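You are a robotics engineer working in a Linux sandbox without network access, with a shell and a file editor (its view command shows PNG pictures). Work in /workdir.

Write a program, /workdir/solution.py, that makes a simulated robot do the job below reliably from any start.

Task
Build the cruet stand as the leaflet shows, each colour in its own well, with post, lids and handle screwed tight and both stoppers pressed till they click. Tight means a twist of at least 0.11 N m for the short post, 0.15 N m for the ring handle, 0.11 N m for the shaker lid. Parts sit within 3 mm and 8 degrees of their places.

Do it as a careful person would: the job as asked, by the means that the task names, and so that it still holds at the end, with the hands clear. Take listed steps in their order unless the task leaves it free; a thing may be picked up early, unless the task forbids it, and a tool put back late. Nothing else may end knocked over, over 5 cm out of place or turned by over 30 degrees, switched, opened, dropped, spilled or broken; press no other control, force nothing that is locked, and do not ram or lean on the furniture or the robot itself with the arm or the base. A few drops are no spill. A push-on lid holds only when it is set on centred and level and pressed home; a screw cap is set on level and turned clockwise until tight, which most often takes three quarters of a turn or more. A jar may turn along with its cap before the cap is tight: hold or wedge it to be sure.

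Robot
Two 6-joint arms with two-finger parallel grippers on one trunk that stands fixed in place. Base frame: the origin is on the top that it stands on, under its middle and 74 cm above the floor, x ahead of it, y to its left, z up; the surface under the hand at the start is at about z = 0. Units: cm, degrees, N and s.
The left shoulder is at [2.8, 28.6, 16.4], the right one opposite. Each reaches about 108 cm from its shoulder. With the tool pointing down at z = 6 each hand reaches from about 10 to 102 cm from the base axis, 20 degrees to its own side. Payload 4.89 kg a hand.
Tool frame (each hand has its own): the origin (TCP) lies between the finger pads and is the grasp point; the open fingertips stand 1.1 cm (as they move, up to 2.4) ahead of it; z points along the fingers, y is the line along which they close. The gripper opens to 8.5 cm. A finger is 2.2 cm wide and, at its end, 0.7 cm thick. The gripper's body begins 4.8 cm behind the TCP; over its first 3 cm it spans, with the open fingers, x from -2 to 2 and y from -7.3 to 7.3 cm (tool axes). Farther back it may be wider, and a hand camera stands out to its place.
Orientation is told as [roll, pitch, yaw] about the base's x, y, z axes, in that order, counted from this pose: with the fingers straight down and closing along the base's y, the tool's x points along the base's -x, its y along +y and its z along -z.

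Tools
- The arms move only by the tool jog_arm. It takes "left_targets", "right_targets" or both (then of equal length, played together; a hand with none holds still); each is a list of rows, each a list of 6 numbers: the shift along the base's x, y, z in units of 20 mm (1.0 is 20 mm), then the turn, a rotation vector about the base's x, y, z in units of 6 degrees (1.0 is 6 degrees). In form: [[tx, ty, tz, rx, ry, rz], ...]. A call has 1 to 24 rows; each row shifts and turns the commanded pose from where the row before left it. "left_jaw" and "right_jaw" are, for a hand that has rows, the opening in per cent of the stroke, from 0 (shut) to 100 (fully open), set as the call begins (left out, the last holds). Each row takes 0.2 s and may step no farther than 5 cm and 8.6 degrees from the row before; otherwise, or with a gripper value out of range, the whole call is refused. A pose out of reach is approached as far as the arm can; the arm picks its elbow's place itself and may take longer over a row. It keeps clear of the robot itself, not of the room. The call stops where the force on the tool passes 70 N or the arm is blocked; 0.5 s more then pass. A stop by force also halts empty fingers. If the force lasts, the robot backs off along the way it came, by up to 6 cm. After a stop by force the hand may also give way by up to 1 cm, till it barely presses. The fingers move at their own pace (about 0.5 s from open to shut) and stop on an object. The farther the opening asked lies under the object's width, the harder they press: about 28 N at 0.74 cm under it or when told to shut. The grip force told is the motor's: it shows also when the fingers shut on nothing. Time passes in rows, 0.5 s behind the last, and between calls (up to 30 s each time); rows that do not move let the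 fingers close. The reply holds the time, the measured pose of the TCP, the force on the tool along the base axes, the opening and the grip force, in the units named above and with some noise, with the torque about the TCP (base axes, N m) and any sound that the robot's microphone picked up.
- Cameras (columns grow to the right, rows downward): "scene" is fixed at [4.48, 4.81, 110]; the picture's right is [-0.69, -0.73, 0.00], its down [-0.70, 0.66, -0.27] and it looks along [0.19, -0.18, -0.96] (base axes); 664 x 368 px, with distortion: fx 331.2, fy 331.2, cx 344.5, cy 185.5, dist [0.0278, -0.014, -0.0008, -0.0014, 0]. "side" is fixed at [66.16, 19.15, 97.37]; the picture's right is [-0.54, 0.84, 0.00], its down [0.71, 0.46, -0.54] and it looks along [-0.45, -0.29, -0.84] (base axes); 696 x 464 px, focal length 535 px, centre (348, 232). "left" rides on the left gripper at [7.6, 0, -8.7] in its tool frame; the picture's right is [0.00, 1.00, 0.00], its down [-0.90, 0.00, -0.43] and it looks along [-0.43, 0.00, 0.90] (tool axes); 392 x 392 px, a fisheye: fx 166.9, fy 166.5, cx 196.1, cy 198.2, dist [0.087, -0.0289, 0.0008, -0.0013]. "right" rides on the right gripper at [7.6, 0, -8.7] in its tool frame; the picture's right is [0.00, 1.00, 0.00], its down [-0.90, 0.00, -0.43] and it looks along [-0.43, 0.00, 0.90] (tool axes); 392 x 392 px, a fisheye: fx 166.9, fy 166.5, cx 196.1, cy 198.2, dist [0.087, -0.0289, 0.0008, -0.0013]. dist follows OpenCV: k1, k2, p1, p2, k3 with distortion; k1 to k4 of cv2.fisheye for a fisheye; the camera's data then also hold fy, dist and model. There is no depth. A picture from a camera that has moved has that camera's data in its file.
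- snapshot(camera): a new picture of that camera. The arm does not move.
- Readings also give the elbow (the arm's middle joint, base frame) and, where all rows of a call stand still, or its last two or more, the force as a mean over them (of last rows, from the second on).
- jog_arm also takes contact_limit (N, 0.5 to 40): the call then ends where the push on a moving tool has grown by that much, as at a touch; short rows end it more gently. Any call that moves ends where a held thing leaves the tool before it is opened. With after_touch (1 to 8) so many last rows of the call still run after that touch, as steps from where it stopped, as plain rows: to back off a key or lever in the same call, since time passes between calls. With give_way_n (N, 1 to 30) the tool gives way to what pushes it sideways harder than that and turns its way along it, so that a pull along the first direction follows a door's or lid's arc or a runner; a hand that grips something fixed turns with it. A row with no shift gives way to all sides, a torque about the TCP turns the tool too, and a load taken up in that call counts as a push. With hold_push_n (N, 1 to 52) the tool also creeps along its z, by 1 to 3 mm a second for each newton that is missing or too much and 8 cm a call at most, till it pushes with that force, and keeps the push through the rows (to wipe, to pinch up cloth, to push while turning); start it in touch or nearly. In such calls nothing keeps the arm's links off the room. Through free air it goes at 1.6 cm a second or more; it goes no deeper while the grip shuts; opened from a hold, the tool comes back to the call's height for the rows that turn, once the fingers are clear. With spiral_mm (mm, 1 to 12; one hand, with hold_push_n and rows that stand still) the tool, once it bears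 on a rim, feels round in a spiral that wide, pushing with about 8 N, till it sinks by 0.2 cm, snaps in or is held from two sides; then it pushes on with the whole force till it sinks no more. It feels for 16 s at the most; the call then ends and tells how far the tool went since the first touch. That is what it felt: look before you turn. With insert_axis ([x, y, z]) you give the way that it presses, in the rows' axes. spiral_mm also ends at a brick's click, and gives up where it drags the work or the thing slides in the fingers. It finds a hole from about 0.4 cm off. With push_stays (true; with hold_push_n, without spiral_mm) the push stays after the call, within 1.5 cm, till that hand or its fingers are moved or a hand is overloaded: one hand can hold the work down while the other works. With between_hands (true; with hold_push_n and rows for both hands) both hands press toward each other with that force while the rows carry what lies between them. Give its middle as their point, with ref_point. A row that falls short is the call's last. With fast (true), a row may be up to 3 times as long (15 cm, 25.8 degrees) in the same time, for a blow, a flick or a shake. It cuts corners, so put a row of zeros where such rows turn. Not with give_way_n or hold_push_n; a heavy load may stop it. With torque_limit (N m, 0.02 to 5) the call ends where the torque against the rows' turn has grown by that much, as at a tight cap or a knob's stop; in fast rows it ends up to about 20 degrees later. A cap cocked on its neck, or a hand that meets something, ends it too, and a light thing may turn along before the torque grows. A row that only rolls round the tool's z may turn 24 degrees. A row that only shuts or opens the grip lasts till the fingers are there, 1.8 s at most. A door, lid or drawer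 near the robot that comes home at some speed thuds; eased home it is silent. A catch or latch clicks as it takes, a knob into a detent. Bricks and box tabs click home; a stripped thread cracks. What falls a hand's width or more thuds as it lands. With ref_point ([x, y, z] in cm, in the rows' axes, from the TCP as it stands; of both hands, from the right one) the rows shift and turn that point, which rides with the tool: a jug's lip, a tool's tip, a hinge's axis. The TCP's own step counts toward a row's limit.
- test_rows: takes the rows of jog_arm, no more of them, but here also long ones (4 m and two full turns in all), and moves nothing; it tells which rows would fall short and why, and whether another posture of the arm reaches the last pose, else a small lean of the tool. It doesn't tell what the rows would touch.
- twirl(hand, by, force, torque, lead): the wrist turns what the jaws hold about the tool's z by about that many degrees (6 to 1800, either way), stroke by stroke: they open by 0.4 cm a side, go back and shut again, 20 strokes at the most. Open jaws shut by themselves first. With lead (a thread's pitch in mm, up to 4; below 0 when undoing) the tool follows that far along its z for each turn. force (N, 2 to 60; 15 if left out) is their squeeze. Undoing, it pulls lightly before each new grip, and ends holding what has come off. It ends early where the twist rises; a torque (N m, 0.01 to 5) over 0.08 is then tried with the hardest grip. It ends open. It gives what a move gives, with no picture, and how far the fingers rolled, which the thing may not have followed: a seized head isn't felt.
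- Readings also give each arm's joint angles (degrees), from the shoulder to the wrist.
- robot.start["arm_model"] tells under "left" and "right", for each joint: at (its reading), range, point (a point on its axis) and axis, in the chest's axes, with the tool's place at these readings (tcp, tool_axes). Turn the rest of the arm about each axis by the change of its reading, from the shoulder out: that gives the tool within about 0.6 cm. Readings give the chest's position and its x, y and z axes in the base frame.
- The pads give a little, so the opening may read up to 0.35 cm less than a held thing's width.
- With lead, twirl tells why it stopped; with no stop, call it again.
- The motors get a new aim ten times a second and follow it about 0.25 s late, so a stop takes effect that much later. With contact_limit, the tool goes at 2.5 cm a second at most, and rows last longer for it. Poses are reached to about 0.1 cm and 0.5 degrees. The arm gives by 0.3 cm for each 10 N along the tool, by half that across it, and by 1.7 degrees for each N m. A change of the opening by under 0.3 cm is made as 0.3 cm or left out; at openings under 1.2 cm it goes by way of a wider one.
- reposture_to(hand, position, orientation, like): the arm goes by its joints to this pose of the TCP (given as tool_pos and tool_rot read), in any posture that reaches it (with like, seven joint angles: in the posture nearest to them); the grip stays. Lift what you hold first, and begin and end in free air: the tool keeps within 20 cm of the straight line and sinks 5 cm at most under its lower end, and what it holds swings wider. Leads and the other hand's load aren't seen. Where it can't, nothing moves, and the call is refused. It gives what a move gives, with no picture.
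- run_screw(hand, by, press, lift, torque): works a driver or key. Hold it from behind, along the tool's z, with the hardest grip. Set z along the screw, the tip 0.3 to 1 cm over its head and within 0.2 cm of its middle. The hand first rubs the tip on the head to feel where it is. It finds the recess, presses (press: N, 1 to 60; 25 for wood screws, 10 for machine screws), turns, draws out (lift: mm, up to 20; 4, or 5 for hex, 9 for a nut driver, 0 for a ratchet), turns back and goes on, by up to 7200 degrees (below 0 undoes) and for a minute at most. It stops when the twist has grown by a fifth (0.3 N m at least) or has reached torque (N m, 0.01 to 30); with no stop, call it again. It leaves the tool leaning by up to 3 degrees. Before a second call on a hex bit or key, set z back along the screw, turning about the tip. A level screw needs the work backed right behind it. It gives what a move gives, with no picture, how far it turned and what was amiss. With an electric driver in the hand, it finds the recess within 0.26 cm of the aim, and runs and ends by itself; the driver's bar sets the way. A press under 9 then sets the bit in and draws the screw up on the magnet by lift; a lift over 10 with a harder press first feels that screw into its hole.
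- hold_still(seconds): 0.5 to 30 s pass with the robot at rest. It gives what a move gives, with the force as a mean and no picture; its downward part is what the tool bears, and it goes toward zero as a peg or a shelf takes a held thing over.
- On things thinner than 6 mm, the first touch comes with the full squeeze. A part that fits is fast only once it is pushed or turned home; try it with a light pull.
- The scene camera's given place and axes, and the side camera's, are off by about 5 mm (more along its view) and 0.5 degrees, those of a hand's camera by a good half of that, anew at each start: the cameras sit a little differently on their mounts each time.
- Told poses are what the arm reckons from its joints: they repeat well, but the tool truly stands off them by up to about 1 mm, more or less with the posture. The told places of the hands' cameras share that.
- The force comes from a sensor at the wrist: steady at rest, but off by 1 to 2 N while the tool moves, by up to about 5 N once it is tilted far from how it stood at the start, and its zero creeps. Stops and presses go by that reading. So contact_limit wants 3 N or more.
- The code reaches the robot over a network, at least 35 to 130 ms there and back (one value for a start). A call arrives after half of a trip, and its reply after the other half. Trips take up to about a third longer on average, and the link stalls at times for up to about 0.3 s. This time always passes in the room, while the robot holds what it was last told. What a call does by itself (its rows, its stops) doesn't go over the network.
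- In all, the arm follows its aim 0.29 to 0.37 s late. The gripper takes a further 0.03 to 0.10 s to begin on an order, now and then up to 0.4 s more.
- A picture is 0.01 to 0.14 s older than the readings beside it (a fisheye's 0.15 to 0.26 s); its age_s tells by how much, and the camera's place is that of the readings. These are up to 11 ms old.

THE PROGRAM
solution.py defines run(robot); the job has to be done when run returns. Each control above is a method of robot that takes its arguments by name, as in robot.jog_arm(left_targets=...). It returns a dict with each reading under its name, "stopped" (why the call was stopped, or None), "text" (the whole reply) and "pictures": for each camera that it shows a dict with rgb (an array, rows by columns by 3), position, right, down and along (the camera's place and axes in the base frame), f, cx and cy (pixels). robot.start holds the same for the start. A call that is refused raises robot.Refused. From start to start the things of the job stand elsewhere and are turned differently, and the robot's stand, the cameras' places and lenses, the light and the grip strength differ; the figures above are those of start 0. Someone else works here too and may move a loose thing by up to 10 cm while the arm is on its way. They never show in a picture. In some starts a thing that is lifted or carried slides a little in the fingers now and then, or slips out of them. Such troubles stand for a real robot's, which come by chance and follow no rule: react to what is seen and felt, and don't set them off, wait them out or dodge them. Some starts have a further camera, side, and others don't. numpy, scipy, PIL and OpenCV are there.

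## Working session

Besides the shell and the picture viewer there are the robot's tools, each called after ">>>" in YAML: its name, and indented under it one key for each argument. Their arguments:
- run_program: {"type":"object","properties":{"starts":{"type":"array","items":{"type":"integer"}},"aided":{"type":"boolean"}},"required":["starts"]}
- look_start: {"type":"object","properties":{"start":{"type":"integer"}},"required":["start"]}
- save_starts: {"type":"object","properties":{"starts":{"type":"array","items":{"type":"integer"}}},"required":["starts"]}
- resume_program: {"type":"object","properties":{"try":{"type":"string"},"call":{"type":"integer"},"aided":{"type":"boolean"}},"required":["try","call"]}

Start 0 reads:
clock: 0.0
left_tool_pos: [64.27, 14.38, 25.35]
left_tool_rot: [-0.1, 0.0, 0.0]
left_wrist_force: [0.0, 0.0, 0.0]
left_wrist_torque: [0.0, 0.0, 0.0]
left_width: 8.53
left_grip_force: 0.1
left_joint angles: [13.3, 19.9, 0.0, 80.1, 100.0, 89.9, 13.3]
left_elbow: [19.89, 38.0, 56.42]
right_tool_pos: [54.64, -31.57, 34.78]
right_tool_rot: [0.0, 0.0, 0.0]
right_wrist_force: [0.0, 0.0, 0.0]
right_wrist_torque: [0.0, 0.0, 0.0]
right_width: 8.53
right_grip_force: 0.0
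right_joint angles: [-3.5, -1.7, 0.0, 91.5, 89.8, 90.0, -3.5]
right_elbow: [4.8, -41.19, 58.9]
chest position: [-0.01, 0.01, 16.4]
chest axes: [[1.0, 0.0, 0.0], [0.0, 1.0, 0.0], [0.0, 0.0, 1.0]]
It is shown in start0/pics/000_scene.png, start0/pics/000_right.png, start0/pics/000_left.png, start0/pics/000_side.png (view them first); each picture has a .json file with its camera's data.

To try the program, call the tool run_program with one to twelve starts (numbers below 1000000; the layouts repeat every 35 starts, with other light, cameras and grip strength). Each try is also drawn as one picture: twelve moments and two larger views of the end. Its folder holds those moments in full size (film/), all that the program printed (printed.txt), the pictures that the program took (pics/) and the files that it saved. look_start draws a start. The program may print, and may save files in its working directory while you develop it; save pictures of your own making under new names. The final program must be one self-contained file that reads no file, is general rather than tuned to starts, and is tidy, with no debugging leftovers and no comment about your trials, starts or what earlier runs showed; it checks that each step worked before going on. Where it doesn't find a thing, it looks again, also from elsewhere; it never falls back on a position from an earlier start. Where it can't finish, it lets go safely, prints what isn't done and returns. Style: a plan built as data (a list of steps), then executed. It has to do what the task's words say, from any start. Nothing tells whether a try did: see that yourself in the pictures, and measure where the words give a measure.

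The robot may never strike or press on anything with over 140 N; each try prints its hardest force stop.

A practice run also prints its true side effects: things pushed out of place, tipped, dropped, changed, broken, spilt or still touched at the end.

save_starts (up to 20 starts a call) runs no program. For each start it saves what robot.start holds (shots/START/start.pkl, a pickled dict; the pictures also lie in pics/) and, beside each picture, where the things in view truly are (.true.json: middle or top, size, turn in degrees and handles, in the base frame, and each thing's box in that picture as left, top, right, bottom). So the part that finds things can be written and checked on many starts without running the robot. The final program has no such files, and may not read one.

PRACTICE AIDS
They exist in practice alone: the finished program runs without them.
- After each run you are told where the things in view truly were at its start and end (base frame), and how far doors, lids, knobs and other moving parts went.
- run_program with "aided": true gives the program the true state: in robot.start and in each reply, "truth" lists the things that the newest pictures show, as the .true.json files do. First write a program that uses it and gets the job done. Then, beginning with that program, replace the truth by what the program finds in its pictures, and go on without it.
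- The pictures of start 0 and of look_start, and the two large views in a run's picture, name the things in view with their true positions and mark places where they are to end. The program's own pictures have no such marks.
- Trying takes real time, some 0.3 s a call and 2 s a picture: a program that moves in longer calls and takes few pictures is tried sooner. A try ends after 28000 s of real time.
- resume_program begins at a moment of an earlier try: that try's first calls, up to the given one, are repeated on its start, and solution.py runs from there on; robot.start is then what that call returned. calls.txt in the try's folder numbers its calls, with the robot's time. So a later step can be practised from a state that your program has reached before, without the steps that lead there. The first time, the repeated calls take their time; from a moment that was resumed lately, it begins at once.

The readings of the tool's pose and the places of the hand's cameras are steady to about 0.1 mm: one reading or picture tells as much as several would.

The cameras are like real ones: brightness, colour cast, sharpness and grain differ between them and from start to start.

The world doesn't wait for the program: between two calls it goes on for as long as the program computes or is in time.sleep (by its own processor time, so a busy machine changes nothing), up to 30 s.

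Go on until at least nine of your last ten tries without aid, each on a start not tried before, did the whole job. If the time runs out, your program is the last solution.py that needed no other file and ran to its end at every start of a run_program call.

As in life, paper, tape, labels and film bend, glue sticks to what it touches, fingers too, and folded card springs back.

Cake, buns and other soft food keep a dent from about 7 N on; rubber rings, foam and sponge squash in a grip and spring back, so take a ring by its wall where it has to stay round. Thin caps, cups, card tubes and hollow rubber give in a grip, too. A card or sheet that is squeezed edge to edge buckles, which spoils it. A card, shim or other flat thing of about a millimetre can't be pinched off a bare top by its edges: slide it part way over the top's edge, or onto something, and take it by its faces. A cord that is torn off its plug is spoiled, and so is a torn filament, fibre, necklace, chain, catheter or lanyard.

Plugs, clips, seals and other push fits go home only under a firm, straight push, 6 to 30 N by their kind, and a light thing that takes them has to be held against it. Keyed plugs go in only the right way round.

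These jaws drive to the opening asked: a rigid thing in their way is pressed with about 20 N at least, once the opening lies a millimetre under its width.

```bash
cd /workdir; ls -laR . | head -60; for f in start0/pics/*.json; do echo $f; cat $f; echo; done; nproc; free -g; python3 -V
```

```text
.:
total 16
drwxr-xr-x  4 agent agent 4096 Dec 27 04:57 .
drwxr-xr-x 22 root  root  4096 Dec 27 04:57 ..
drwxr-xr-x  2 agent agent 4096 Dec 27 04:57 pics
drwxr-xr-x  3 agent agent 4096 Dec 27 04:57 start0

./pics:
total 8
drwxr-xr-x 2 agent agent 4096 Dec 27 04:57 .
drwxr-xr-x 4 agent agent 4096 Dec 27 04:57 ..

./start0:
total 12
drwxr-xr-x 3 agent agent 4096 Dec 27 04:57 .
drwxr-xr-x 4 agent agent 4096 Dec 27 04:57 ..
drwxr-xr-x 2 agent agent 4096 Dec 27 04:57 pics

./start0/pics:
total 1260
drwxr-xr-x 2 agent agent   4096 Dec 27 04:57 .
drwxr-xr-x 3 agent agent   4096 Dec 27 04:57 ..
-rw-r--r-- 1 agent agent    267 Jan  1  1970 000_left.json
-rw-r--r-- 1 agent agent 217687 Jan  1  1970 000_left.png
-rw-r--r-- 1 agent agent    269 Jan  1  1970 000_right.json
-rw-r--r-- 1 agent agent 203298 Jan  1  1970 000_right.png
-rw-r--r-- 1 agent agent    272 Jan  1  1970 000_scene.json
-rw-r--r-- 1 agent agent 358166 Jan  1  1970 000_scene.png
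-rw-r--r-- 1 agent agent    195 Jan  1  1970 000_side.json
-rw-r--r-- 1 agent agent 475768 Jan  1  1970 000_side.png
start0/pics/000_left.json
{"position": [56.62, 14.36, 33.91], "right": [0.0006, 1.0, -0.0012], "down": [0.9033, -0.0, 0.4292], "along": [0.4292, -0.0014, -0.9033], "f": 166.9, "cx": 196.1, "cy": 198.2, "fy": 166.5, "dist": [0.087, -0.0289, 0.0008, -0.0013], "model": "fisheye", "age_s": 0.238}
start0/pics/000_right.json
{"position": [46.96, -31.53, 43.48], "right": [0.0009, 1.0, 0.0008], "down": [0.9031, -0.0012, 0.4293], "along": [0.4293, 0.0004, -0.9031], "f": 166.9, "cx": 196.1, "cy": 198.2, "fy": 166.5, "dist": [0.087, -0.0289, 0.0008, -0.0013], "model": "fisheye", "age_s": 0.232}
start0/pics/000_scene.json
{"position": [4.48, 4.81, 110.0], "right": [-0.685, -0.7285, 0.0], "down": [-0.7021, 0.6602, -0.2669], "along": [0.1944, -0.1828, -0.9637], "f": 331.2, "cx": 344.5, "cy": 185.5, "fy": 331.2, "dist": [0.0278, -0.014, -0.0008, -0.0014, 0], "model": "radial", "age_s": 0.048}
start0/pics/000_side.json
{"position": [66.16, 19.15, 97.37], "right": [-0.5414, 0.8407, 0.0], "down": [0.7075, 0.4557, -0.5402], "along": [-0.4541, -0.2925, -0.8416], "f": 535.4, "cx": 348.0, "cy": 232.0, "age_s": 0.047}
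2
               total        used        free      shared  buff/cache   available
Mem:               3           0           3           0           0           3
Swap:              0           0           0
Python 3.13.15
```

View /workdir/start0/pics/000_scene.png

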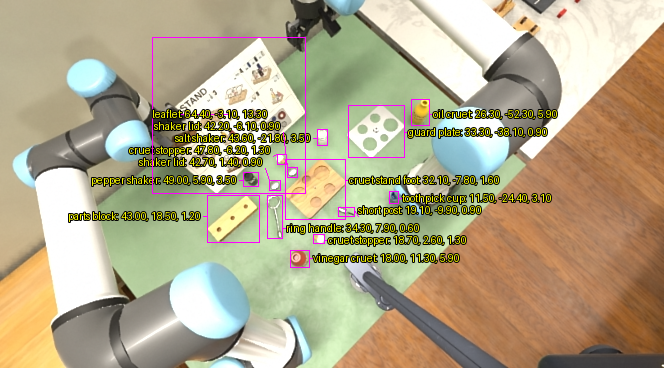

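View /workdir/start0/pics/000_side.png

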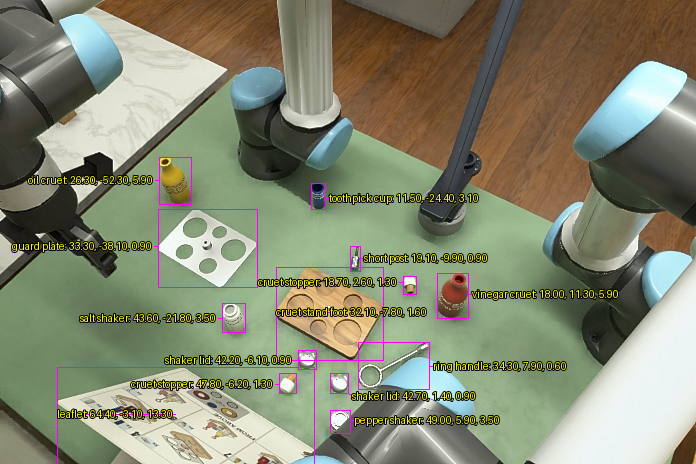

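View /workdir/start0/pics/000_left.png

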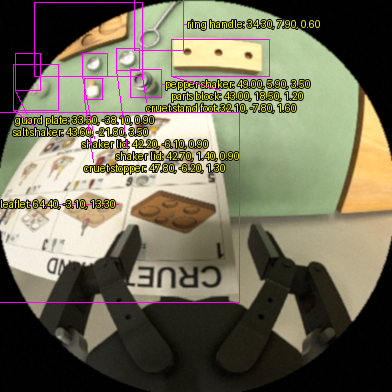

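View /workdir/start0/pics/000_right.png

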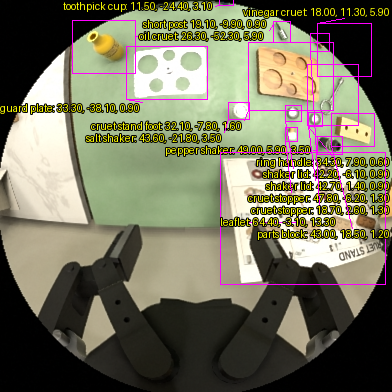

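>>> save_starts:
  starts: [0,1,2,3,4,5,6,7,8,9,10,11,12,13,14,15,16,17,18,19]

```text
shots/0: start.pkl, pics/000_scene.true.json, pics/000_right.true.json, pics/000_left.true.json, pics/000_side.true.json
shots/1: start.pkl, pics/000_scene.true.json, pics/000_right.true.json, pics/000_left.true.json, pics/000_side.true.json
shots/2: start.pkl, pics/000_scene.true.json, pics/000_right.true.json, pics/000_left.true.json, pics/000_side.true.json
shots/3: start.pkl, pics/000_scene.true.json, pics/000_right.true.json, pics/000_left.true.json, pics/000_side.true.json
shots/4: start.pkl, pics/000_scene.true.json, pics/000_right.true.json, pics/000_left.true.json, pics/000_side.true.json
shots/5: start.pkl, pics/000_scene.true.json, pics/000_right.true.json, pics/000_left.true.json, pics/000_side.true.json
shots/6: start.pkl, pics/000_scene.true.json, pics/000_right.true.json, pics/000_left.true.json, pics/000_side.true.json
shots/7: start.pkl, pics/000_scene.true.json, pics/000_right.true.json, pics/000_left.true.json, pics/000_side.true.json
shots/8: start.pkl, pics/000_scene.true.json, pics/000_right.true.json, pics/000_left.true.json, pics/000_side.true.json
shots/9: start.pkl, pics/000_scene.true.json, pics/000_right.true.json, pics/000_left.true.json, pics/000_side.true.json
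shots/10: start.pkl, pics/000_scene.true.json, pics/000_right.true.json, pics/000_left.true.json, pics/000_side.true.json
shots/11: start.pkl, pics/000_scene.true.json, pics/000_right.true.json, pics/000_left.true.json, pics/000_side.true.json
shots/12: start.pkl, pics/000_scene.true.json, pics/000_right.true.json, pics/000_left.true.json, pics/000_side.true.json
shots/13: start.pkl, pics/000_scene.true.json, pics/000_right.true.json, pics/000_left.true.json, pics/000_side.true.json
shots/14: start.pkl, pics/000_scene.true.json, pics/000_right.true.json, pics/000_left.true.json, pics/000_side.true.json
shots/15: start.pkl, pics/000_scene.true.json, pics/000_right.true.json, pics/000_left.true.json, pics/000_side.true.json
shots/16: start.pkl, pics/000_scene.true.json, pics/000_right.true.json, pics/000_left.true.json, pics/000_side.true.json
shots/17: start.pkl, pics/000_scene.true.json, pics/000_right.true.json, pics/000_left.true.json, pics/000_side.true.json
shots/18: start.pkl, pics/000_scene.true.json, pics/000_right.true.json, pics/000_left.true.json, pics/000_side.true.json
shots/19: start.pkl, pics/000_scene.true.json, pics/000_right.true.json, pics/000_left.true.json, pics/000_side.true.json
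```

```bash
cd /workdir; ls -R shots | head -40; cat shots/0/pics/*scene*.true.json; python3 -c "
import cv2, scipy, numpy; print(cv2.__version__, scipy.__version__, numpy.__version__)"; pip list 2>/dev/null
```

```text
shots:
0
1
10
11
12
13
14
15
16
17
18
19
2
3
4
5
6
7
8
9

shots/0:
pics
start.pkl

shots/0/pics:
000_left.json
000_left.png
000_left.true.json
000_right.json
000_right.png
000_right.true.json
000_scene.json
000_scene.png
000_scene.true.json
000_side.json
000_side.png
000_side.true.json

{"time_s": 0.0, "things": [{"name": "cruet stand foot", "centre": [32.1, -7.8, 1.6], "size": [17.6, 12.4, 3.2], "yaw": -88.0, "tilt": 0, "foot_top_z": [0.0, 3.2], "box": [285, 159, 345, 219]}, {"name": "guard plate", "centre": [33.3, -38.1, 0.9], "size": [17.6, 12.4, 1.8], "yaw": 91.0, "tilt": 0, "foot_top_z": [0.0, 1.8], "handles": [[33.3, -38.1, 1.1]], "box": [348, 105, 404, 157]}, {"name": "oil cruet", "centre": [26.3, -52.3, 5.9], "size": [5.0, 5.0, 11.8], "yaw": -41.0, "tilt": 0, "foot_top_z": [0.0, 11.8], "box": [411, 99, 429, 125]}, {"name": "vinegar cruet", "centre": [18.0, 11.3, 5.9], "size": [5.0, 5.0, 11.8], "yaw": -11.0, "tilt": 0, "foot_top_z": [0.0, 11.8], "box": [290, 250, 309, 267]}, {"name": "salt shaker", "centre": [43.6, -21.8, 3.5], "size": [3.4, 3.4, 7.0], "yaw": 21.0, "tilt": 0, "foot_top_z": [0.0, 7.0], "box": [317, 129, 327, 145]}, {"name": "pepper shaker", "centre": [49.0, 5.9, 3.5], "size": [3.4, 3.4, 7.0], "yaw": -46.0, "tilt": 0, "foot_top_z": [0.0, 7.0], "box": [243, 172, 258, 186]}, {"name": "toothpick cup", "centre": [11.5, -24.4, 3.1], "size": [2.8, 2.8, 6.2], "yaw": -57.0, "tilt": 0, "foot_top_z": [0.0, 6.2], "box": [389, 191, 398, 203]}, {"name": "short post", "centre": [19.1, -9.9, 0.9], "size": [1.8, 1.8, 5.4], "yaw": -156.0, "tilt": 90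, "foot_top_z": [0.0, 1.8], "box": [338, 207, 354, 216]}, {"name": "ring handle", "centre": [34.3, 7.9, 0.6], "size": [4.8, 1.5, 14.5], "yaw": 60.0, "tilt": 92, "foot_top_z": [-0.4, 1.5], "box": [267, 195, 282, 238]}, {"name": "shaker lid", "centre": [42.2, -6.1, 0.9], "size": [3.3, 3.3, 1.7], "yaw": 79.0, "tilt": 0, "foot_top_z": [0.0, 1.7], "box": [287, 167, 297, 177]}, {"name": "shaker lid", "centre": [42.7, 1.4, 0.9], "size": [3.3, 3.3, 1.7], "yaw": -152.0, "tilt": 0, "foot_top_z": [0.0, 1.7], "box": [269, 180, 280, 190]}, {"name": "cruet stopper", "centre": [47.8, -6.2, 1.3], "size": [2.5, 2.5, 3.3], "yaw": -176.0, "tilt": 90, "foot_top_z": [0.0, 2.5], "box": [277, 154, 286, 164]}, {"name": "cruet stopper", "centre": [18.7, 2.6, 1.3], "size": [2.5, 2.5, 3.3], "yaw": 33.0, "tilt": 90, "foot_top_z": [0.0, 2.5], "box": [313, 234, 324, 243]}, {"name": "leaflet", "centre": [64.4, -3.1, 13.3], "size": [42.0, 19.3, 26.5], "yaw": -87.0, "tilt": 0, "foot_top_z": [0.0, 26.5], "box": [152, 37, 305, 193]}, {"name": "parts block", "centre": [43.0, 18.5, 1.2], "size": [16.0, 5.6, 2.4], "yaw": -90.0, "tilt": 0, "foot_top_z": [0.0, 2.4], "box": [207, 195, 259, 242]}]}4.12.0 1.16.1 2.3.5
```

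>>> save_starts:
  starts: [20,21,22,23,24,25,26,27,28,29,30,31,32,33,34,35,36,37,38,39]

```text
shots/20: start.pkl, pics/000_scene.true.json, pics/000_right.true.json, pics/000_left.true.json, pics/000_side.true.json
shots/21: start.pkl, pics/000_scene.true.json, pics/000_right.true.json, pics/000_left.true.json, pics/000_side.true.json
shots/22: start.pkl, pics/000_scene.true.json, pics/000_right.true.json, pics/000_left.true.json, pics/000_side.true.json
shots/23: start.pkl, pics/000_scene.true.json, pics/000_right.true.json, pics/000_left.true.json, pics/000_side.true.json
shots/24: start.pkl, pics/000_scene.true.json, pics/000_right.true.json, pics/000_left.true.json, pics/000_side.true.json
shots/25: start.pkl, pics/000_scene.true.json, pics/000_right.true.json, pics/000_left.true.json, pics/000_side.true.json
shots/26: start.pkl, pics/000_scene.true.json, pics/000_right.true.json, pics/000_left.true.json, pics/000_side.true.json
shots/27: start.pkl, pics/000_scene.true.json, pics/000_right.true.json, pics/000_left.true.json, pics/000_side.true.json
shots/28: start.pkl, pics/000_scene.true.json, pics/000_right.true.json, pics/000_left.true.json, pics/000_side.true.json
shots/29: start.pkl, pics/000_scene.true.json, pics/000_right.true.json, pics/000_left.true.json, pics/000_side.true.json
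shots/30: start.pkl, pics/000_scene.true.json, pics/000_right.true.json, pics/000_left.true.json, pics/000_side.true.json
shots/31: start.pkl, pics/000_scene.true.json, pics/000_right.true.json, pics/000_left.true.json, pics/000_side.true.json
shots/32: start.pkl, pics/000_scene.true.json, pics/000_right.true.json, pics/000_left.true.json, pics/000_side.true.json
shots/33: start.pkl, pics/000_scene.true.json, pics/000_right.true.json, pics/000_left.true.json, pics/000_side.true.json
shots/34: start.pkl, pics/000_scene.true.json, pics/000_right.true.json, pics/000_left.true.json, pics/000_side.true.json
shots/35: start.pkl, pics/000_scene.true.json, pics/000_right.true.json, pics/000_left.true.json, pics/000_side.true.json
shots/36: start.pkl, pics/000_scene.true.json, pics/000_right.true.json, pics/000_left.true.json, pics/000_side.true.json
shots/37: start.pkl, pics/000_scene.true.json, pics/000_right.true.json, pics/000_left.true.json, pics/000_side.true.json
shots/38: start.pkl, pics/000_scene.true.json, pics/000_right.true.json, pics/000_left.true.json, pics/000_side.true.json
shots/39: start.pkl, pics/000_scene.true.json, pics/000_right.true.json, pics/000_left.true.json, pics/000_side.true.json
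```

```bash
cd /workdir; python3 -c "
import pickle, numpy as np
d=pickle.load(open('shots/0/start.pkl','rb'))
def show(d,ind=0):
    for k,v in d.items():
        if isinstance(v,dict):
            print(' '*ind+str(k)+':'); show(v,ind+2)
        elif isinstance(v,np.ndarray): print(' '*ind+str(k),v.shape,v.dtype)
        else: print(' '*ind+str(k),repr(v))
show(d)
"; python3 -c "
import pkgutil; print(sorted(m.name for m in pkgutil.iter_modules() if not m.name.startswith('_')))"; which gcc g++ cc
```

```text
stopped None
text 'clock: 0.0\nleft_tool_pos: [64.27, 14.38, 25.35]\nleft_tool_rot: [-0.1, 0.0, 0.0]\nleft_wrist_force: [0.0, 0.0, 0.0]\nleft_wrist_torque: [0.0, 0.0, 0.0]\nleft_width: 8.53\nleft_grip_force: 0.1\nleft_joint angles: [13.3, 19.9, 0.0, 80.1, 100.0, 89.9, 13.3]\nleft_elbow: [19.89, 38.0, 56.42]\nright_tool_pos: [54.64, -31.57, 34.78]\nright_tool_rot: [0.0, 0.0, 0.0]\nright_wrist_force: [0.0, 0.0, 0.0]\nright_wrist_torque: [0.0, 0.0, 0.0]\nright_width: 8.53\nright_grip_force: 0.0\nright_joint angles: [-3.5, -1.7, 0.0, 91.5, 89.8, 90.0, -3.5]\nright_elbow: [4.8, -41.19, 58.9]\nchest position: [-0.01, 0.01, 16.4]\nchest axes: [[1.0, 0.0, 0.0], [0.0, 1.0, 0.0], [0.0, 0.0, 1.0]]'
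clock 0.0
left_tool_pos [64.27, 14.38, 25.35]
left_tool_rot [-0.1, 0.0, 0.0]
left_wrist_force [0.0, 0.0, 0.0]
left_wrist_torque [0.0, 0.0, 0.0]
left_width 8.53
left_grip_force 0.1
left_joint angles [13.3, 19.9, 0.0, 80.1, 100.0, 89.9, 13.3]
left_elbow [19.89, 38.0, 56.42]
right_tool_pos [54.64, -31.57, 34.78]
right_tool_rot [0.0, 0.0, 0.0]
right_wrist_force [0.0, 0.0, 0.0]
right_wrist_torque [0.0, 0.0, 0.0]
right_width 8.53
right_grip_force 0.0
right_joint angles [-3.5, -1.7, 0.0, 91.5, 89.8, 90.0, -3.5]
right_elbow [4.8, -41.19, 58.9]
chest position [-0.01, 0.01, 16.4]
chest axes [[1.0, 0.0, 0.0], [0.0, 1.0, 0.0], [0.0, 0.0, 1.0]]
pictures:
  scene:
    position (3,) float64
    right (3,) float64
    down (3,) float64
    along (3,) float64
    f 331.2
    cx 344.5
    cy 185.5
    fy 331.2
    dist (5,) float64
    model 'radial'
    age_s 0.048
    rgb (368, 664, 3) uint8
  right:
    position (3,) float64
    right (3,) float64
    down (3,) float64
    along (3,) float64
    f 166.9
    cx 196.1
    cy 198.2
    fy 166.5
    dist (4,) float64
    model 'fisheye'
    age_s 0.232
    rgb (392, 392, 3) uint8
  left:
    position (3,) float64
    right (3,) float64
    down (3,) float64
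    along (3,) float64
    f 166.9
    cx 196.1
    cy 198.2
    fy 166.5
    dist (4,) float64
    model 'fisheye'
    age_s 0.238
    rgb (392, 392, 3) uint8
  side:
    position (3,) float64
    right (3,) float64
    down (3,) float64
    along (3,) float64
    f 535.4
    cx 348.0
    cy 232.0
    age_s 0.047
    rgb (464, 696, 3) uint8
arm_model:
  left:
    at [13.32, 19.89, 0.0, 80.12, 99.99, 89.89, 13.32]
    range [[-170.0, 170.0], [-95.0, 112.0], [0.0, 0.0], [2.0, 164.0], [-66.0, 273.0], [-170.0, 170.0], [-175.0, 175.0]]
    point [[6.0, 42.0, 0.0], [2.82, 28.57, 0.0], [2.82, 28.57, 0.0], [19.91, 37.99, 39.97], [57.48, 29.09, 33.15], [54.55, 16.73, 33.15], [64.27, 14.41, 23.14]]
    axis [[0.0, 0.0, -1.0], [0.2304, 0.9731, 0.0], [0.0, 0.0, 0.0], [0.2304, 0.9731, 0.0], [-0.2304, -0.9731, 0.0], [0.9731, -0.2304, -0.0004], [0.0009, 0.0018, 1.0]]
    slides [False, False, False, False, False, False, False]
    tcp [64.26, 14.39, 8.94]
    tool_axes [[-1.0, 0.0, 0.0009], [0.0, 1.0, -0.0018], [-0.0009, -0.0018, -1.0]]
  right:
    at [-3.52, -1.73, 0.0, 91.54, 89.77, 89.99, -3.5]
    range [[-170.0, 170.0], [-95.0, 112.0], [0.0, 0.0], [2.0, 164.0], [-66.0, 273.0], [-170.0, 170.0], [-175.0, 175.0]]
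    point [[6.0, -42.0, 0.0], [6.85, -28.23, 0.0], [6.85, -28.23, 0.0], [4.77, -41.22, 42.48], [43.89, -43.63, 42.61], [44.67, -30.96, 42.61], [54.65, -31.57, 32.6]]
    axis [[0.0, 0.0, 1.0], [0.0614, 0.9981, 0.0], [0.0, 0.0, 0.0], [0.0614, 0.9981, 0.0], [-0.0614, -0.9981, 0.0], [-0.9981, 0.0614, 0.0008], [-0.0008, 0.0002, -1.0]]
    slides [False, False, False, False, False, False, False]
    tcp [54.63, -31.57, 18.4]
    tool_axes [[-1.0, 0.0004, 0.0008], [0.0004, 1.0, 0.0002], [-0.0008, 0.0002, -1.0]]
['OpenGL', 'PIL', 'abc', 'absl', 'antigravity', 'argparse', 'array', 'ast', 'asyncio', 'base64', 'bdb', 'binascii', 'bisect', 'bz2', 'cProfile', 'calendar', 'cmath', 'cmd', 'code', 'codecs', 'codeop', 'collections', 'colorsys', 'compileall', 'concurrent', 'configparser', 'contextlib', 'contextvars', 'copy', 'copyreg', 'csv', 'ctypes', 'curses', 'cv2', 'dataclasses', 'datetime', 'dbm', 'decimal', 'difflib', 'dis', 'doctest', 'email', 'encodings', 'ensurepip', 'enum', 'etils', 'fcntl', 'filecmp', 'fileinput', 'fnmatch', 'fractions', 'fsspec', 'ftplib', 'functools', 'genericpath', 'getopt', 'getpass', 'gettext', 'glfw', 'glob', 'graphlib', 'grp', 'gzip', 'hashlib', 'heapq', 'hmac', 'html', 'http', 'idlelib', 'imaplib', 'importlib', 'importlib_resources', 'inspect', 'io', 'ipaddress', 'json', 'keyword', 'linecache', 'locale', 'logging', 'lzma', 'mailbox', 'math', 'mimetypes', 'mmap', 'modulefinder', 'mujoco', 'multiprocessing', 'netrc', 'ntpath', 'nturl2path', 'numbers', 'numpy', 'opcode', 'operator', 'optparse', 'os', 'pathlib', 'pdb', 'pickle', 'pickletools', 'pkgutil', 'platform', 'plistlib', 'poplib', 'posixpath', 'pprint', 'profile', 'pstats', 'pty', 'py_compile', 'pyclbr', 'pydoc', 'pydoc_data', 'pyexpat', 'queue', 'quopri', 'random', 're', 'readline', 'reprlib', 'resource',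 'rlcompleter', 'robot_link', 'runpy', 'sched', 'scipy', 'secrets', 'select', 'selectors', 'shelve', 'shlex', 'shutil', 'signal', 'site', 'smtplib', 'socket', 'socketserver', 'sqlite3', 'sre_compile', 'sre_constants', 'sre_parse', 'ssl', 'stat', 'statistics', 'string', 'stringprep', 'struct', 'subprocess', 'symtable', 'sysconfig', 'syslog', 'tabnanny', 'tarfile', 'tempfile', 'termios', 'test', 'textwrap', 'this', 'threading', 'timeit', 'tkinter', 'token', 'tokenize', 'tomllib', 'trace', 'traceback', 'tracemalloc', 'tty', 'turtle', 'turtledemo', 'types', 'typing', 'typing_extensions', 'unicodedata', 'unittest', 'urllib', 'uuid', 'venv', 'warnings', 'wave', 'weakref', 'webbrowser', 'wsgiref', 'xml', 'xmlrpc', 'xxlimited', 'xxlimited_35', 'xxsubtype', 'zipapp', 'zipfile', 'zipimport', 'zipp', 'zlib', 'zoneinfo']which: no gcc in (/usr/local/sbin:/usr/local/bin:/usr/sbin:/usr/bin:/sbin:/bin)
which: no g++ in (/usr/local/sbin:/usr/local/bin:/usr/sbin:/usr/bin:/sbin:/bin)
which: no cc in (/usr/local/sbin:/usr/local/bin:/usr/sbin:/usr/bin:/sbin:/bin)
```

```bash
cd /workdir; python3 -c "
import json,glob,pickle
for s in range(40):
    T={}
    d=pickle.load(open(f'shots/{s}/start.pkl','rb'))
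    things=[]
    for f in sorted(glob.glob(f'shots/{s}/pics/*.true.json')):
        for t in json.load(open(f))['things']:
            k=(t['name'],tuple(t['centre']))
            T[k]=t
    print('== start',s,list(d['pictures']), 'L',d['left_tool_pos'],d['left_tool_rot'],'R',d['right_tool_pos'],d['right_tool_rot'],d['chest position'], d['pictures']['scene']['rgb'].shape, d['pictures']['scene']['position'],d['pictures']['scene']['f'],d['pictures']['left']['rgb'].shape,d['pictures']['left']['f'])
    if s<6:
      for k in sorted(T):
        t=T[k]; print('   ',t['name'],t['centre'],t['size'],t['yaw'],t['tilt'])
"
```

```text
== start 0 ['scene', 'right', 'left', 'side'] L [64.27, 14.38, 25.35] [-0.1, 0.0, 0.0] R [54.64, -31.57, 34.78] [0.0, 0.0, 0.0] [-0.01, 0.01, 16.4] (368, 664, 3) [  4.48   4.81 110.  ] 331.2 (392, 392, 3) 166.9
    cruet stand foot [32.1, -7.8, 1.6] [17.6, 12.4, 3.2] -88.0 0
    cruet stopper [18.7, 2.6, 1.3] [2.5, 2.5, 3.3] 33.0 90
    cruet stopper [47.8, -6.2, 1.3] [2.5, 2.5, 3.3] -176.0 90
    guard plate [33.3, -38.1, 0.9] [17.6, 12.4, 1.8] 91.0 0
    leaflet [64.4, -3.1, 13.3] [42.0, 19.3, 26.5] -87.0 0
    oil cruet [26.3, -52.3, 5.9] [5.0, 5.0, 11.8] -41.0 0
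    parts block [43.0, 18.5, 1.2] [16.0, 5.6, 2.4] -90.0 0
    pepper shaker [49.0, 5.9, 3.5] [3.4, 3.4, 7.0] -46.0 0
    ring handle [34.3, 7.9, 0.6] [4.8, 1.5, 14.5] 60.0 92
    salt shaker [43.6, -21.8, 3.5] [3.4, 3.4, 7.0] 21.0 0
    shaker lid [42.2, -6.1, 0.9] [3.3, 3.3, 1.7] 79.0 0
    shaker lid [42.7, 1.4, 0.9] [3.3, 3.3, 1.7] -152.0 0
    short post [19.1, -9.9, 0.9] [1.8, 1.8, 5.4] -156.0 90
    toothpick cup [11.5, -24.4, 3.1] [2.8, 2.8, 6.2] -57.0 0
    vinegar cruet [18.0, 11.3, 5.9] [5.0, 5.0, 11.8] -11.0 0
== start 1 ['scene', 'right', 'left', 'side'] L [61.62, 16.49, 28.94] [0.0, -0.1, 0.0] R [53.69, -25.59, 28.07] [0.0, 0.0, 0.0] [0.01, -0.02, 16.39] (368, 664, 3) [ 14.56 -25.58 111.11] 365.4 (392, 392, 3) 166.9
    cruet stand foot [38.4, 2.7, 1.6] [17.6, 12.4, 3.2] 112.0 0
    cruet stopper [21.6, 32.2, 1.3] [2.5, 2.5, 3.3] -135.0 90
    cruet stopper [25.0, 2.0, 1.3] [2.5, 2.5, 3.3] -180.0 90
    guard plate [49.1, -25.8, 0.9] [17.6, 12.4, 1.8] -97.0 0
    leaflet [68.9, -0.5, 13.3] [42.0, 19.3, 26.5] -90.0 0
    oil cruet [19.4, -20.9, 2.5] [5.0, 5.0, 11.8] -62.0 90
    parts block [48.0, 23.5, 1.2] [16.0, 5.6, 2.4] -90.0 0
    pepper shaker [28.2, 23.0, 3.5] [3.4, 3.4, 7.0] 134.0 0
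    ring handle [14.1, 16.7, 0.6] [4.8, 1.5, 14.5] 8.0 92
    salt shaker [46.0, -39.7, 3.5] [3.4, 3.4, 7.0] -66.0 0
    shaker lid [19.5, -40.3, 0.9] [3.3, 3.3, 1.7] -77.0 0
    shaker lid [47.1, 35.7, 0.9] [3.3, 3.3, 1.7] -179.0 0
    short post [20.3, -16.9, 0.9] [1.8, 1.8, 5.4] 102.0 90
    toothpick cup [36.5, -19.3, 3.1] [2.8, 2.8, 6.2] -113.0 0
    vinegar cruet [39.4, 37.3, 5.9] [5.0, 5.0, 11.8] 160.0 0
== start 2 ['scene', 'right', 'left', 'side'] L [54.71, 12.29, 31.65] [0.0, 0.1, 0.0] R [49.9, -40.01, 26.21] [-0.1, 0.0, 0.0] [0.0, -0.0, 16.4] (368, 664, 3) [ 14.77 -11.86 103.87] 362.6 (392, 392, 3) 166.9
    cruet stand foot [22.8, -5.0, 1.6] [17.6, 12.4, 3.2] 121.0 0
    cruet stopper [44.7, 3.4, 1.3] [2.5, 2.5, 3.3] -105.0 90
    cruet stopper [51.7, 10.8, 1.3] [2.5, 2.5, 3.3] -3.0 93
    guard plate [47.9, -14.5, 0.9] [17.6, 12.4, 1.8] -98.0 0
    leaflet [70.8, -0.7, 13.3] [42.0, 19.3, 26.5] -92.0 0
    oil cruet [22.4, -30.4, 5.9] [5.0, 5.0, 11.8] 117.0 0
    parts block [48.0, 23.5, 1.2] [16.0, 5.6, 2.4] -90.0 0
    pepper shaker [28.8, 21.3, 3.5] [3.4, 3.4, 7.0] 154.0 0
    ring handle [51.4, 6.1, 0.6] [4.8, 1.5, 14.5] 173.0 92
    salt shaker [36.0, -27.8, 3.5] [3.4, 3.4, 7.0] -171.0 0
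    shaker lid [11.3, 27.0, 0.9] [3.3, 3.3, 1.7] -179.0 0
    shaker lid [44.9, -35.6, 0.9] [3.3, 3.3, 1.7] -69.0 0
    short post [36.0, -16.7, 0.9] [1.8, 1.8, 5.4] 7.0 90
    toothpick cup [26.2, -37.1, 3.1] [2.8, 2.8, 6.2] 20.0 0
    vinegar cruet [37.3, 22.7, 5.9] [5.0, 5.0, 11.8] 136.0 0
== start 3 ['scene', 'right', 'left', 'side'] L [52.04, 20.98, 30.24] [0.0, 0.0, 0.0] R [60.64, -36.82, 33.96] [-0.1, 0.0, 0.0] [-0.01, -0.0, 16.39] (368, 664, 3) [ 26.33  -7.9  117.19] 331.4 (392, 392, 3) 166.9
    cruet stand foot [45.6, 1.7, 1.6] [17.6, 12.4, 3.2] -36.0 0
    cruet stopper [30.9, 30.4, 1.3] [2.5, 2.5, 3.3] -116.0 90
    cruet stopper [35.5, 42.2, 1.3] [2.5, 2.5, 3.3] -11.0 90
    guard plate [42.7, -20.0, 0.9] [17.6, 12.4, 1.8] -30.0 0
    leaflet [68.8, 7.1, 13.3] [42.0, 19.3, 26.5] -90.0 0
    oil cruet [35.0, -38.1, 5.9] [5.0, 5.0, 11.8] -54.0 0
    parts block [48.0, 23.5, 1.2] [16.0, 5.6, 2.4] -90.0 0
    pepper shaker [21.1, -0.4, 3.5] [3.4, 3.4, 7.0] 10.0 0
    ring handle [44.1, 40.1, 0.6] [4.8, 1.5, 14.5] 122.0 92
    salt shaker [17.5, -7.3, 3.5] [3.4, 3.4, 7.0] 135.0 0
    shaker lid [24.1, 8.3, 0.9] [3.3, 3.3, 1.7] -68.0 0
    shaker lid [47.2, -43.5, 0.9] [3.3, 3.3, 1.7] -172.0 0
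    short post [54.0, 17.9, 0.9] [1.8, 1.8, 5.4] 92.0 90
    toothpick cup [17.9, -31.0, 3.1] [2.8, 2.8, 6.2] 174.0 0
    vinegar cruet [20.5, 17.1, 5.9] [5.0, 5.0, 11.8] -158.0 0
== start 4 ['scene', 'right', 'left', 'side'] L [61.43, 15.38, 26.39] [0.0, 0.1, -0.1] R [65.34, -28.19, 26.43] [0.0, 0.0, 0.1] [0.01, 0.0, 16.41] (368, 664, 3) [ 48.86 -12.09 115.24] 491.0 (392, 392, 3) 166.9
    cruet stand foot [35.0, -5.5, 1.6] [17.6, 12.4, 3.2] -90.0 0
    cruet stopper [18.1, 13.4, 1.3] [2.5, 2.5, 3.3] -51.0 90
    cruet stopper [45.0, 2.3, 1.3] [2.5, 2.5, 3.3] 148.0 90
    guard plate [48.0, -34.0, 0.9] [17.6, 12.4, 1.8] -114.0 0
    leaflet [69.0, -4.9, 13.3] [42.0, 19.3, 26.5] -89.0 0
    oil cruet [17.3, -47.1, 5.9] [5.0, 5.0, 11.8] 102.0 0
    parts block [48.0, 18.5, 1.2] [16.0, 5.6, 2.4] -90.0 0
    pepper shaker [46.8, 33.9, 3.5] [3.4, 3.4, 7.0] 100.0 0
    ring handle [49.8, -7.1, 0.6] [4.8, 1.5, 14.5] -40.0 92
    salt shaker [41.5, -18.7, 3.5] [3.4, 3.4, 7.0] -111.0 0
    shaker lid [31.5, -21.1, 0.9] [3.3, 3.3, 1.7] -77.0 0
    shaker lid [36.1, 14.2, 0.9] [3.3, 3.3, 1.7] -58.0 0
    short post [28.8, 5.7, 0.9] [1.8, 1.8, 5.4] -170.0 90
    toothpick cup [27.0, -52.0, 3.1] [2.8, 2.8, 6.2] 9.0 0
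    vinegar cruet [23.1, 32.5, 5.9] [5.0, 5.0, 11.8] 20.0 0
== start 5 ['scene', 'right', 'left', 'side'] L [61.08, 18.19, 32.0] [0.0, 0.1, 0.0] R [63.92, -27.77, 27.64] [0.0, -0.1, 0.0] [0.01, 0.0, 16.4] (368, 664, 3) [ 26.94  28.03 122.39] 417.4 (392, 392, 3) 166.9
    cruet stand foot [35.6, -1.6, 1.6] [17.6, 12.4, 3.2] -46.0 0
    cruet stopper [53.9, 10.4, 1.3] [2.5, 2.5, 3.3] -167.0 90
    cruet stopper [54.8, 33.0, 1.3] [2.5, 2.5, 3.3] 142.0 90
    guard plate [49.1, -26.0, 0.9] [17.6, 12.4, 1.8] -84.0 0
    leaflet [69.5, -8.0, 13.3] [42.0, 19.3, 26.5] -87.0 0
    oil cruet [32.5, -24.9, 5.9] [5.0, 5.0, 11.8] -25.0 0
    parts block [48.0, 23.5, 1.2] [16.0, 5.6, 2.4] -90.0 0
    pepper shaker [14.6, 11.7, 3.5] [3.4, 3.4, 7.0] 4.0 0
    ring handle [63.9, 34.6, 0.6] [4.8, 1.5, 14.5] -40.0 92
    salt shaker [45.2, -44.3, 3.5] [3.4, 3.4, 7.0] -94.0 0
    shaker lid [24.3, -32.6, 0.9] [3.3, 3.3, 1.7] -69.0 0
    shaker lid [36.5, 25.1, 0.9] [3.3, 3.3, 1.7] 107.0 0
    short post [22.1, -22.0, 0.9] [1.8, 1.8, 5.4] 69.0 90
    toothpick cup [9.2, -24.9, 3.1] [2.8, 2.8, 6.2] 126.0 0
    vinegar cruet [26.9, 34.5, 5.9] [5.0, 5.0, 11.8] 5.0 0
== start 6 ['scene', 'right', 'left', 'side'] L [46.53, 39.58, 31.88] [0.0, 0.0, 0.0] R [55.29, -9.58, 26.26] [0.1, 0.0, 0.0] [-0.0, 0.0, 16.39] (368, 664, 3) [-13.08  13.25 108.26] 429.0 (392, 392, 3) 166.9
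== start 7 ['scene', 'right', 'left', 'side'] L [58.98, 49.12, 24.72] [0.0, -0.1, 0.1] R [55.44, -8.57, 32.19] [0.0, -0.1, 0.1] [0.0, -0.01, 16.39] (368, 664, 3) [ -7.02  -6.59 112.31] 323.9 (392, 392, 3) 166.9
== start 8 ['scene', 'right', 'left', 'side'] L [42.93, 20.21, 27.76] [0.0, 0.0, 0.0] R [65.34, -28.2, 27.18] [0.0, 0.0, 0.0] [0.02, 0.01, 16.4] (368, 664, 3) [ -6.26 -14.51 105.7 ] 312.1 (392, 392, 3) 166.9
== start 9 ['scene', 'right', 'left', 'side'] L [58.35, 51.6, 34.78] [0.0, 0.0, 0.0] R [55.95, -4.09, 34.28] [0.0, 0.0, 0.1] [-0.02, 0.0, 16.41] (368, 664, 3) [ 29.84   3.74 119.8 ] 399.5 (392, 392, 3) 166.9
== start 10 ['scene', 'right', 'left', 'side'] L [46.91, 42.34, 30.64] [0.0, -0.1, 0.0] R [55.98, -3.72, 32.51] [0.0, -0.1, 0.0] [-0.0, 0.01, 16.4] (368, 664, 3) [  7.67  32.38 106.31] 436.5 (392, 392, 3) 166.9
== start 11 ['scene', 'right', 'left', 'side'] L [63.74, 20.2, 29.4] [0.0, 0.0, 0.0] R [58.48, -32.97, 26.41] [0.0, -0.1, 0.1] [0.01, -0.01, 16.4] (368, 664, 3) [ 35.15   1.73 145.78] 504.7 (392, 392, 3) 166.9
== start 12 ['scene', 'right', 'left', 'side'] L [49.77, 37.07, 24.9] [0.0, 0.0, 0.0] R [58.6, -14.12, 29.76] [0.1, 0.0, 0.0] [-0.01, -0.02, 16.39] (368, 664, 3) [ -9.67  -3.34 112.09] 469.8 (392, 392, 3) 166.9
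== start 13 ['scene', 'right', 'left', 'side'] L [51.86, 21.34, 28.54] [0.0, 0.0, 0.0] R [58.31, -25.57, 34.44] [0.0, 0.0, 0.0] [-0.0, 0.01, 16.41] (368, 664, 3) [  2.32  -8.09 109.69] 493.0 (392, 392, 3) 166.9
== start 14 ['scene', 'right', 'left', 'side'] L [54.18, 14.63, 30.54] [0.0, 0.0, 0.0] R [64.52, -35.13, 28.18] [0.0, 0.0, 0.0] [-0.0, -0.0, 16.4] (368, 664, 3) [  0.29  -2.29 106.49] 296.6 (392, 392, 3) 166.9
== start 15 ['scene', 'right', 'left', 'side'] L [66.16, 25.94, 24.53] [0.0, 0.0, 0.0] R [69.15, -35.92, 26.87] [-0.1, -0.1, 0.0] [0.01, 0.0, 16.39] (368, 664, 3) [ 32.16  19.19 120.47] 352.3 (392, 392, 3) 166.9
== start 16 ['scene', 'right', 'left', 'side'] L [56.25, 44.59, 25.99] [0.0, 0.0, 0.1] R [54.53, -12.88, 31.14] [0.1, 0.0, 0.0] [0.0, -0.0, 16.41] (368, 664, 3) [  6.19 -14.33 113.84] 381.2 (392, 392, 3) 166.9
== start 17 ['scene', 'right', 'left', 'side'] L [57.11, 29.73, 30.81] [0.4, -0.1, -0.3] R [57.87, -23.09, 29.51] [0.0, 0.0, 0.0] [0.02, -0.0, 16.38] (368, 664, 3) [ 14.21  13.23 117.16] 504.7 (392, 392, 3) 166.9
== start 18 ['scene', 'right', 'left', 'side'] L [50.93, 23.46, 25.83] [0.0, 0.1, 0.0] R [53.81, -15.72, 30.31] [0.1, -0.1, 0.0] [0.0, 0.01, 16.4] (368, 664, 3) [  3.36 -15.22 112.94] 481.5 (392, 392, 3) 166.9
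== start 19 ['scene', 'right', 'left', 'side'] L [62.49, 49.4, 32.88] [0.0, 0.0, 0.0] R [47.47, -1.02, 33.95] [0.0, 0.0, 0.0] [-0.01, -0.0, 16.4] (368, 664, 3) [  5.01  -8.46 114.87] 330.6 (392, 392, 3) 166.9
== start 20 ['scene', 'right', 'left', 'side'] L [59.53, 11.78, 27.5] [0.0, 0.0, 0.0] R [52.72, -45.15, 31.41] [0.0, 0.0, 0.0] [0.0, -0.01, 16.39] (368, 664, 3) [ 12.85  10.65 107.9 ] 402.3 (392, 392, 3) 166.9
== start 21 ['scene', 'right', 'left', 'side'] L [58.12, 34.78, 28.69] [0.0, 0.0, 0.0] R [53.54, -16.74, 28.95] [0.0, 0.0, 0.0] [0.0, 0.01, 16.4] (368, 664, 3) [  0.37  -3.98 110.36] 393.3 (392, 392, 3) 166.9
== start 22 ['scene', 'right', 'left', 'side'] L [32.35, 74.53, 33.88] [0.0, 0.0, 0.0] R [47.44, 1.53, 32.06] [-0.1, 0.0, 0.0] [-0.01, 0.0, 16.41] (368, 664, 3) [ 31.86 -10.46 155.05] 504.7 (392, 392, 3) 166.9
== start 23 ['scene', 'right', 'left', 'side'] L [52.13, 20.78, 31.06] [0.1, 0.1, -0.1] R [54.64, -25.34, 30.21] [0.1, -0.1, 0.0] [-0.0, 0.01, 16.39] (368, 664, 3) [ 12.57 -14.16 114.  ] 387.5 (392, 392, 3) 166.9
== start 24 ['scene', 'right', 'left', 'side'] L [58.63, 51.63, 27.82] [0.0, 0.0, 0.1] R [55.86, -4.97, 24.71] [0.0, 0.0, 0.0] [0.01, 0.01, 16.39] (368, 664, 3) [ 29.14  15.2  114.68] 504.7 (392, 392, 3) 166.9
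== start 25 ['scene', 'right', 'left', 'side'] L [53.27, 28.55, 24.44] [0.0, 0.0, -0.1] R [59.93, -22.04, 31.09] [0.0, 0.0, 0.0] [-0.0, 0.01, 16.39] (368, 664, 3) [  1.55 -17.05 113.75] 504.7 (392, 392, 3) 166.9
== start 26 ['scene', 'right', 'left', 'side'] L [51.46, 39.85, 28.07] [0.0, 0.1, 0.1] R [55.58, -7.88, 33.24] [0.0, -0.1, 0.0] [0.0, -0.01, 16.39] (368, 664, 3) [ 12.66  28.37 108.19] 379.4 (392, 392, 3) 166.9
== start 27 ['scene', 'right', 'left', 'side'] L [54.2, 14.43, 31.3] [-0.1, 0.0, 0.0] R [65.34, -28.18, 27.23] [0.0, -0.1, 0.0] [0.02, -0.01, 16.41] (368, 664, 3) [  6.15  14.12 108.7 ] 340.3 (392, 392, 3) 166.9
== start 28 ['scene', 'right', 'left', 'side'] L [65.74, 34.17, 31.71] [0.0, 0.0, 0.0] R [54.7, -12.48, 28.37] [0.1, -0.1, 0.0] [-0.01, 0.01, 16.4] (368, 664, 3) [ -5.26  -6.25 108.73] 364.0 (392, 392, 3) 166.9
== start 29 ['scene', 'right', 'left', 'side'] L [50.51, 54.27, 29.83] [-0.1, 0.0, 0.0] R [56.02, -3.31, 33.36] [0.0, -0.1, 0.0] [-0.01, -0.0, 16.39] (368, 664, 3) [-13.41   5.89 146.39] 504.7 (392, 392, 3) 166.9
== start 30 ['scene', 'right', 'left', 'side'] L [54.23, 53.95, 31.55] [0.0, 0.1, 0.0] R [55.3, -9.58, 33.52] [0.0, -0.1, 0.0] [-0.01, 0.0, 16.4] (368, 664, 3) [ 15.37  -5.6  112.69] 312.4 (392, 392, 3) 166.9
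== start 31 ['scene', 'right', 'left', 'side'] L [51.8, 37.73, 28.13] [0.0, 0.0, 0.0] R [55.45, -8.53, 27.37] [0.1, 0.0, -0.1] [-0.0, -0.01, 16.43] (368, 664, 3) [ 43.29   4.51 117.27] 479.4 (392, 392, 3) 166.9
== start 32 ['scene', 'right', 'left', 'side'] L [55.11, 10.3, 30.74] [0.0, 0.0, 0.0] R [58.66, -46.26, 34.59] [0.0, 0.0, 0.0] [0.01, -0.01, 16.4] (368, 664, 3) [ -1.78   8.14 111.91] 318.1 (392, 392, 3) 166.9
== start 33 ['scene', 'right', 'left', 'side'] L [49.53, 49.02, 32.69] [0.0, 0.0, 0.0] R [55.81, -5.65, 29.77] [0.1, 0.0, 0.0] [-0.0, 0.01, 16.4] (368, 664, 3) [ 11.44  42.51 108.24] 396.8 (392, 392, 3) 166.9
== start 34 ['scene', 'right', 'left', 'side'] L [54.07, 15.03, 29.51] [0.0, 0.0, 0.0] R [48.81, -27.66, 33.31] [0.1, 0.0, 0.0] [-0.01, 0.01, 16.42] (368, 664, 3) [ 12.34  -1.52 114.04] 412.7 (392, 392, 3) 166.9
== start 35 ['scene', 'right', 'left', 'side'] L [55.74, 6.43, 30.2] [0.0, 0.0, 0.0] R [64.31, -42.07, 25.59] [0.0, 0.0, 0.0] [-0.0, -0.0, 16.41] (368, 664, 3) [ -9.7   11.61 134.2 ] 423.7 (392, 392, 3) 166.9
== start 36 ['scene', 'right', 'left', 'side'] L [65.78, 27.52, 30.12] [-0.1, 0.0, -0.1] R [57.86, -36.69, 34.78] [0.0, 0.0, 0.0] [0.0, -0.02, 16.42] (368, 664, 3) [ 14.21 -25.18 112.24] 338.1 (392, 392, 3) 166.9
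== start 37 ['scene', 'right', 'left', 'side'] L [62.81, 9.78, 26.33] [0.0, 0.0, 0.0] R [57.11, -48.26, 30.71] [0.0, 0.0, 0.0] [-0.02, -0.0, 16.39] (368, 664, 3) [  4.79   3.21 106.88] 336.7 (392, 392, 3) 166.9
== start 38 ['scene', 'right', 'left', 'side'] L [56.76, 20.64, 34.7] [0.0, 0.0, 0.0] R [49.1, -27.12, 32.41] [0.0, 0.0, 0.0] [-0.0, -0.0, 16.42] (368, 664, 3) [ -1.56 -25.53 110.58] 410.8 (392, 392, 3) 166.9
== start 39 ['scene', 'right', 'left', 'side'] L [55.62, 7.42, 29.2] [0.0, -0.1, 0.0] R [65.32, -28.22, 27.2] [0.0, 0.0, 0.0] [0.01, -0.0, 16.4] (368, 664, 3) [ -5.36  -8.79 109.56] 409.3 (392, 392, 3) 166.9
```

```bash
cd /workdir; mkdir -p dev tmp; cat > dev/mont.py <<'E'
import sys,cv2,numpy as np
def montage(ims,cols,scale=1,labels=None):
    ims=[cv2.resize(i,None,fx=scale,fy=scale,interpolation=cv2.INTER_CUBIC if scale>1 else cv2.INTER_AREA) for i in ims]
    h=max(i.shape[0] for i in ims); w=max(i.shape[1] for i in ims)
    rows=(len(ims)+cols-1)//cols
    M=np.zeros((rows*h,cols*w,3),np.uint8)
    for k,i in enumerate(ims):
        r,c=divmod(k,cols)
        if i.ndim==2: i=cv2.cvtColor(i,cv2.COLOR_GRAY2BGR)
        M[r*h:r*h+i.shape[0],c*w:c*w+i.shape[1]]=i
        if labels: cv2.putText(M,str(labels[k]),(c*w+3,r*h+14),0,0.5,(0,0,255),1)
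    return M
if __name__=='__main__':
    out,cols,scale=sys.argv[1],int(sys.argv[2]),float(sys.argv[3])
    fs=sys.argv[4:]
    cv2.imwrite(out,montage([cv2.imread(f) for f in fs],cols,scale,[f[-28:] for f in fs]))
E
python3 dev/mont.py tmp/m.png 3 1 shots/{0,1,2,3,4,5,6,7,8,9,10,11}/pics/000_scene.png
```

```text
(no output)
```

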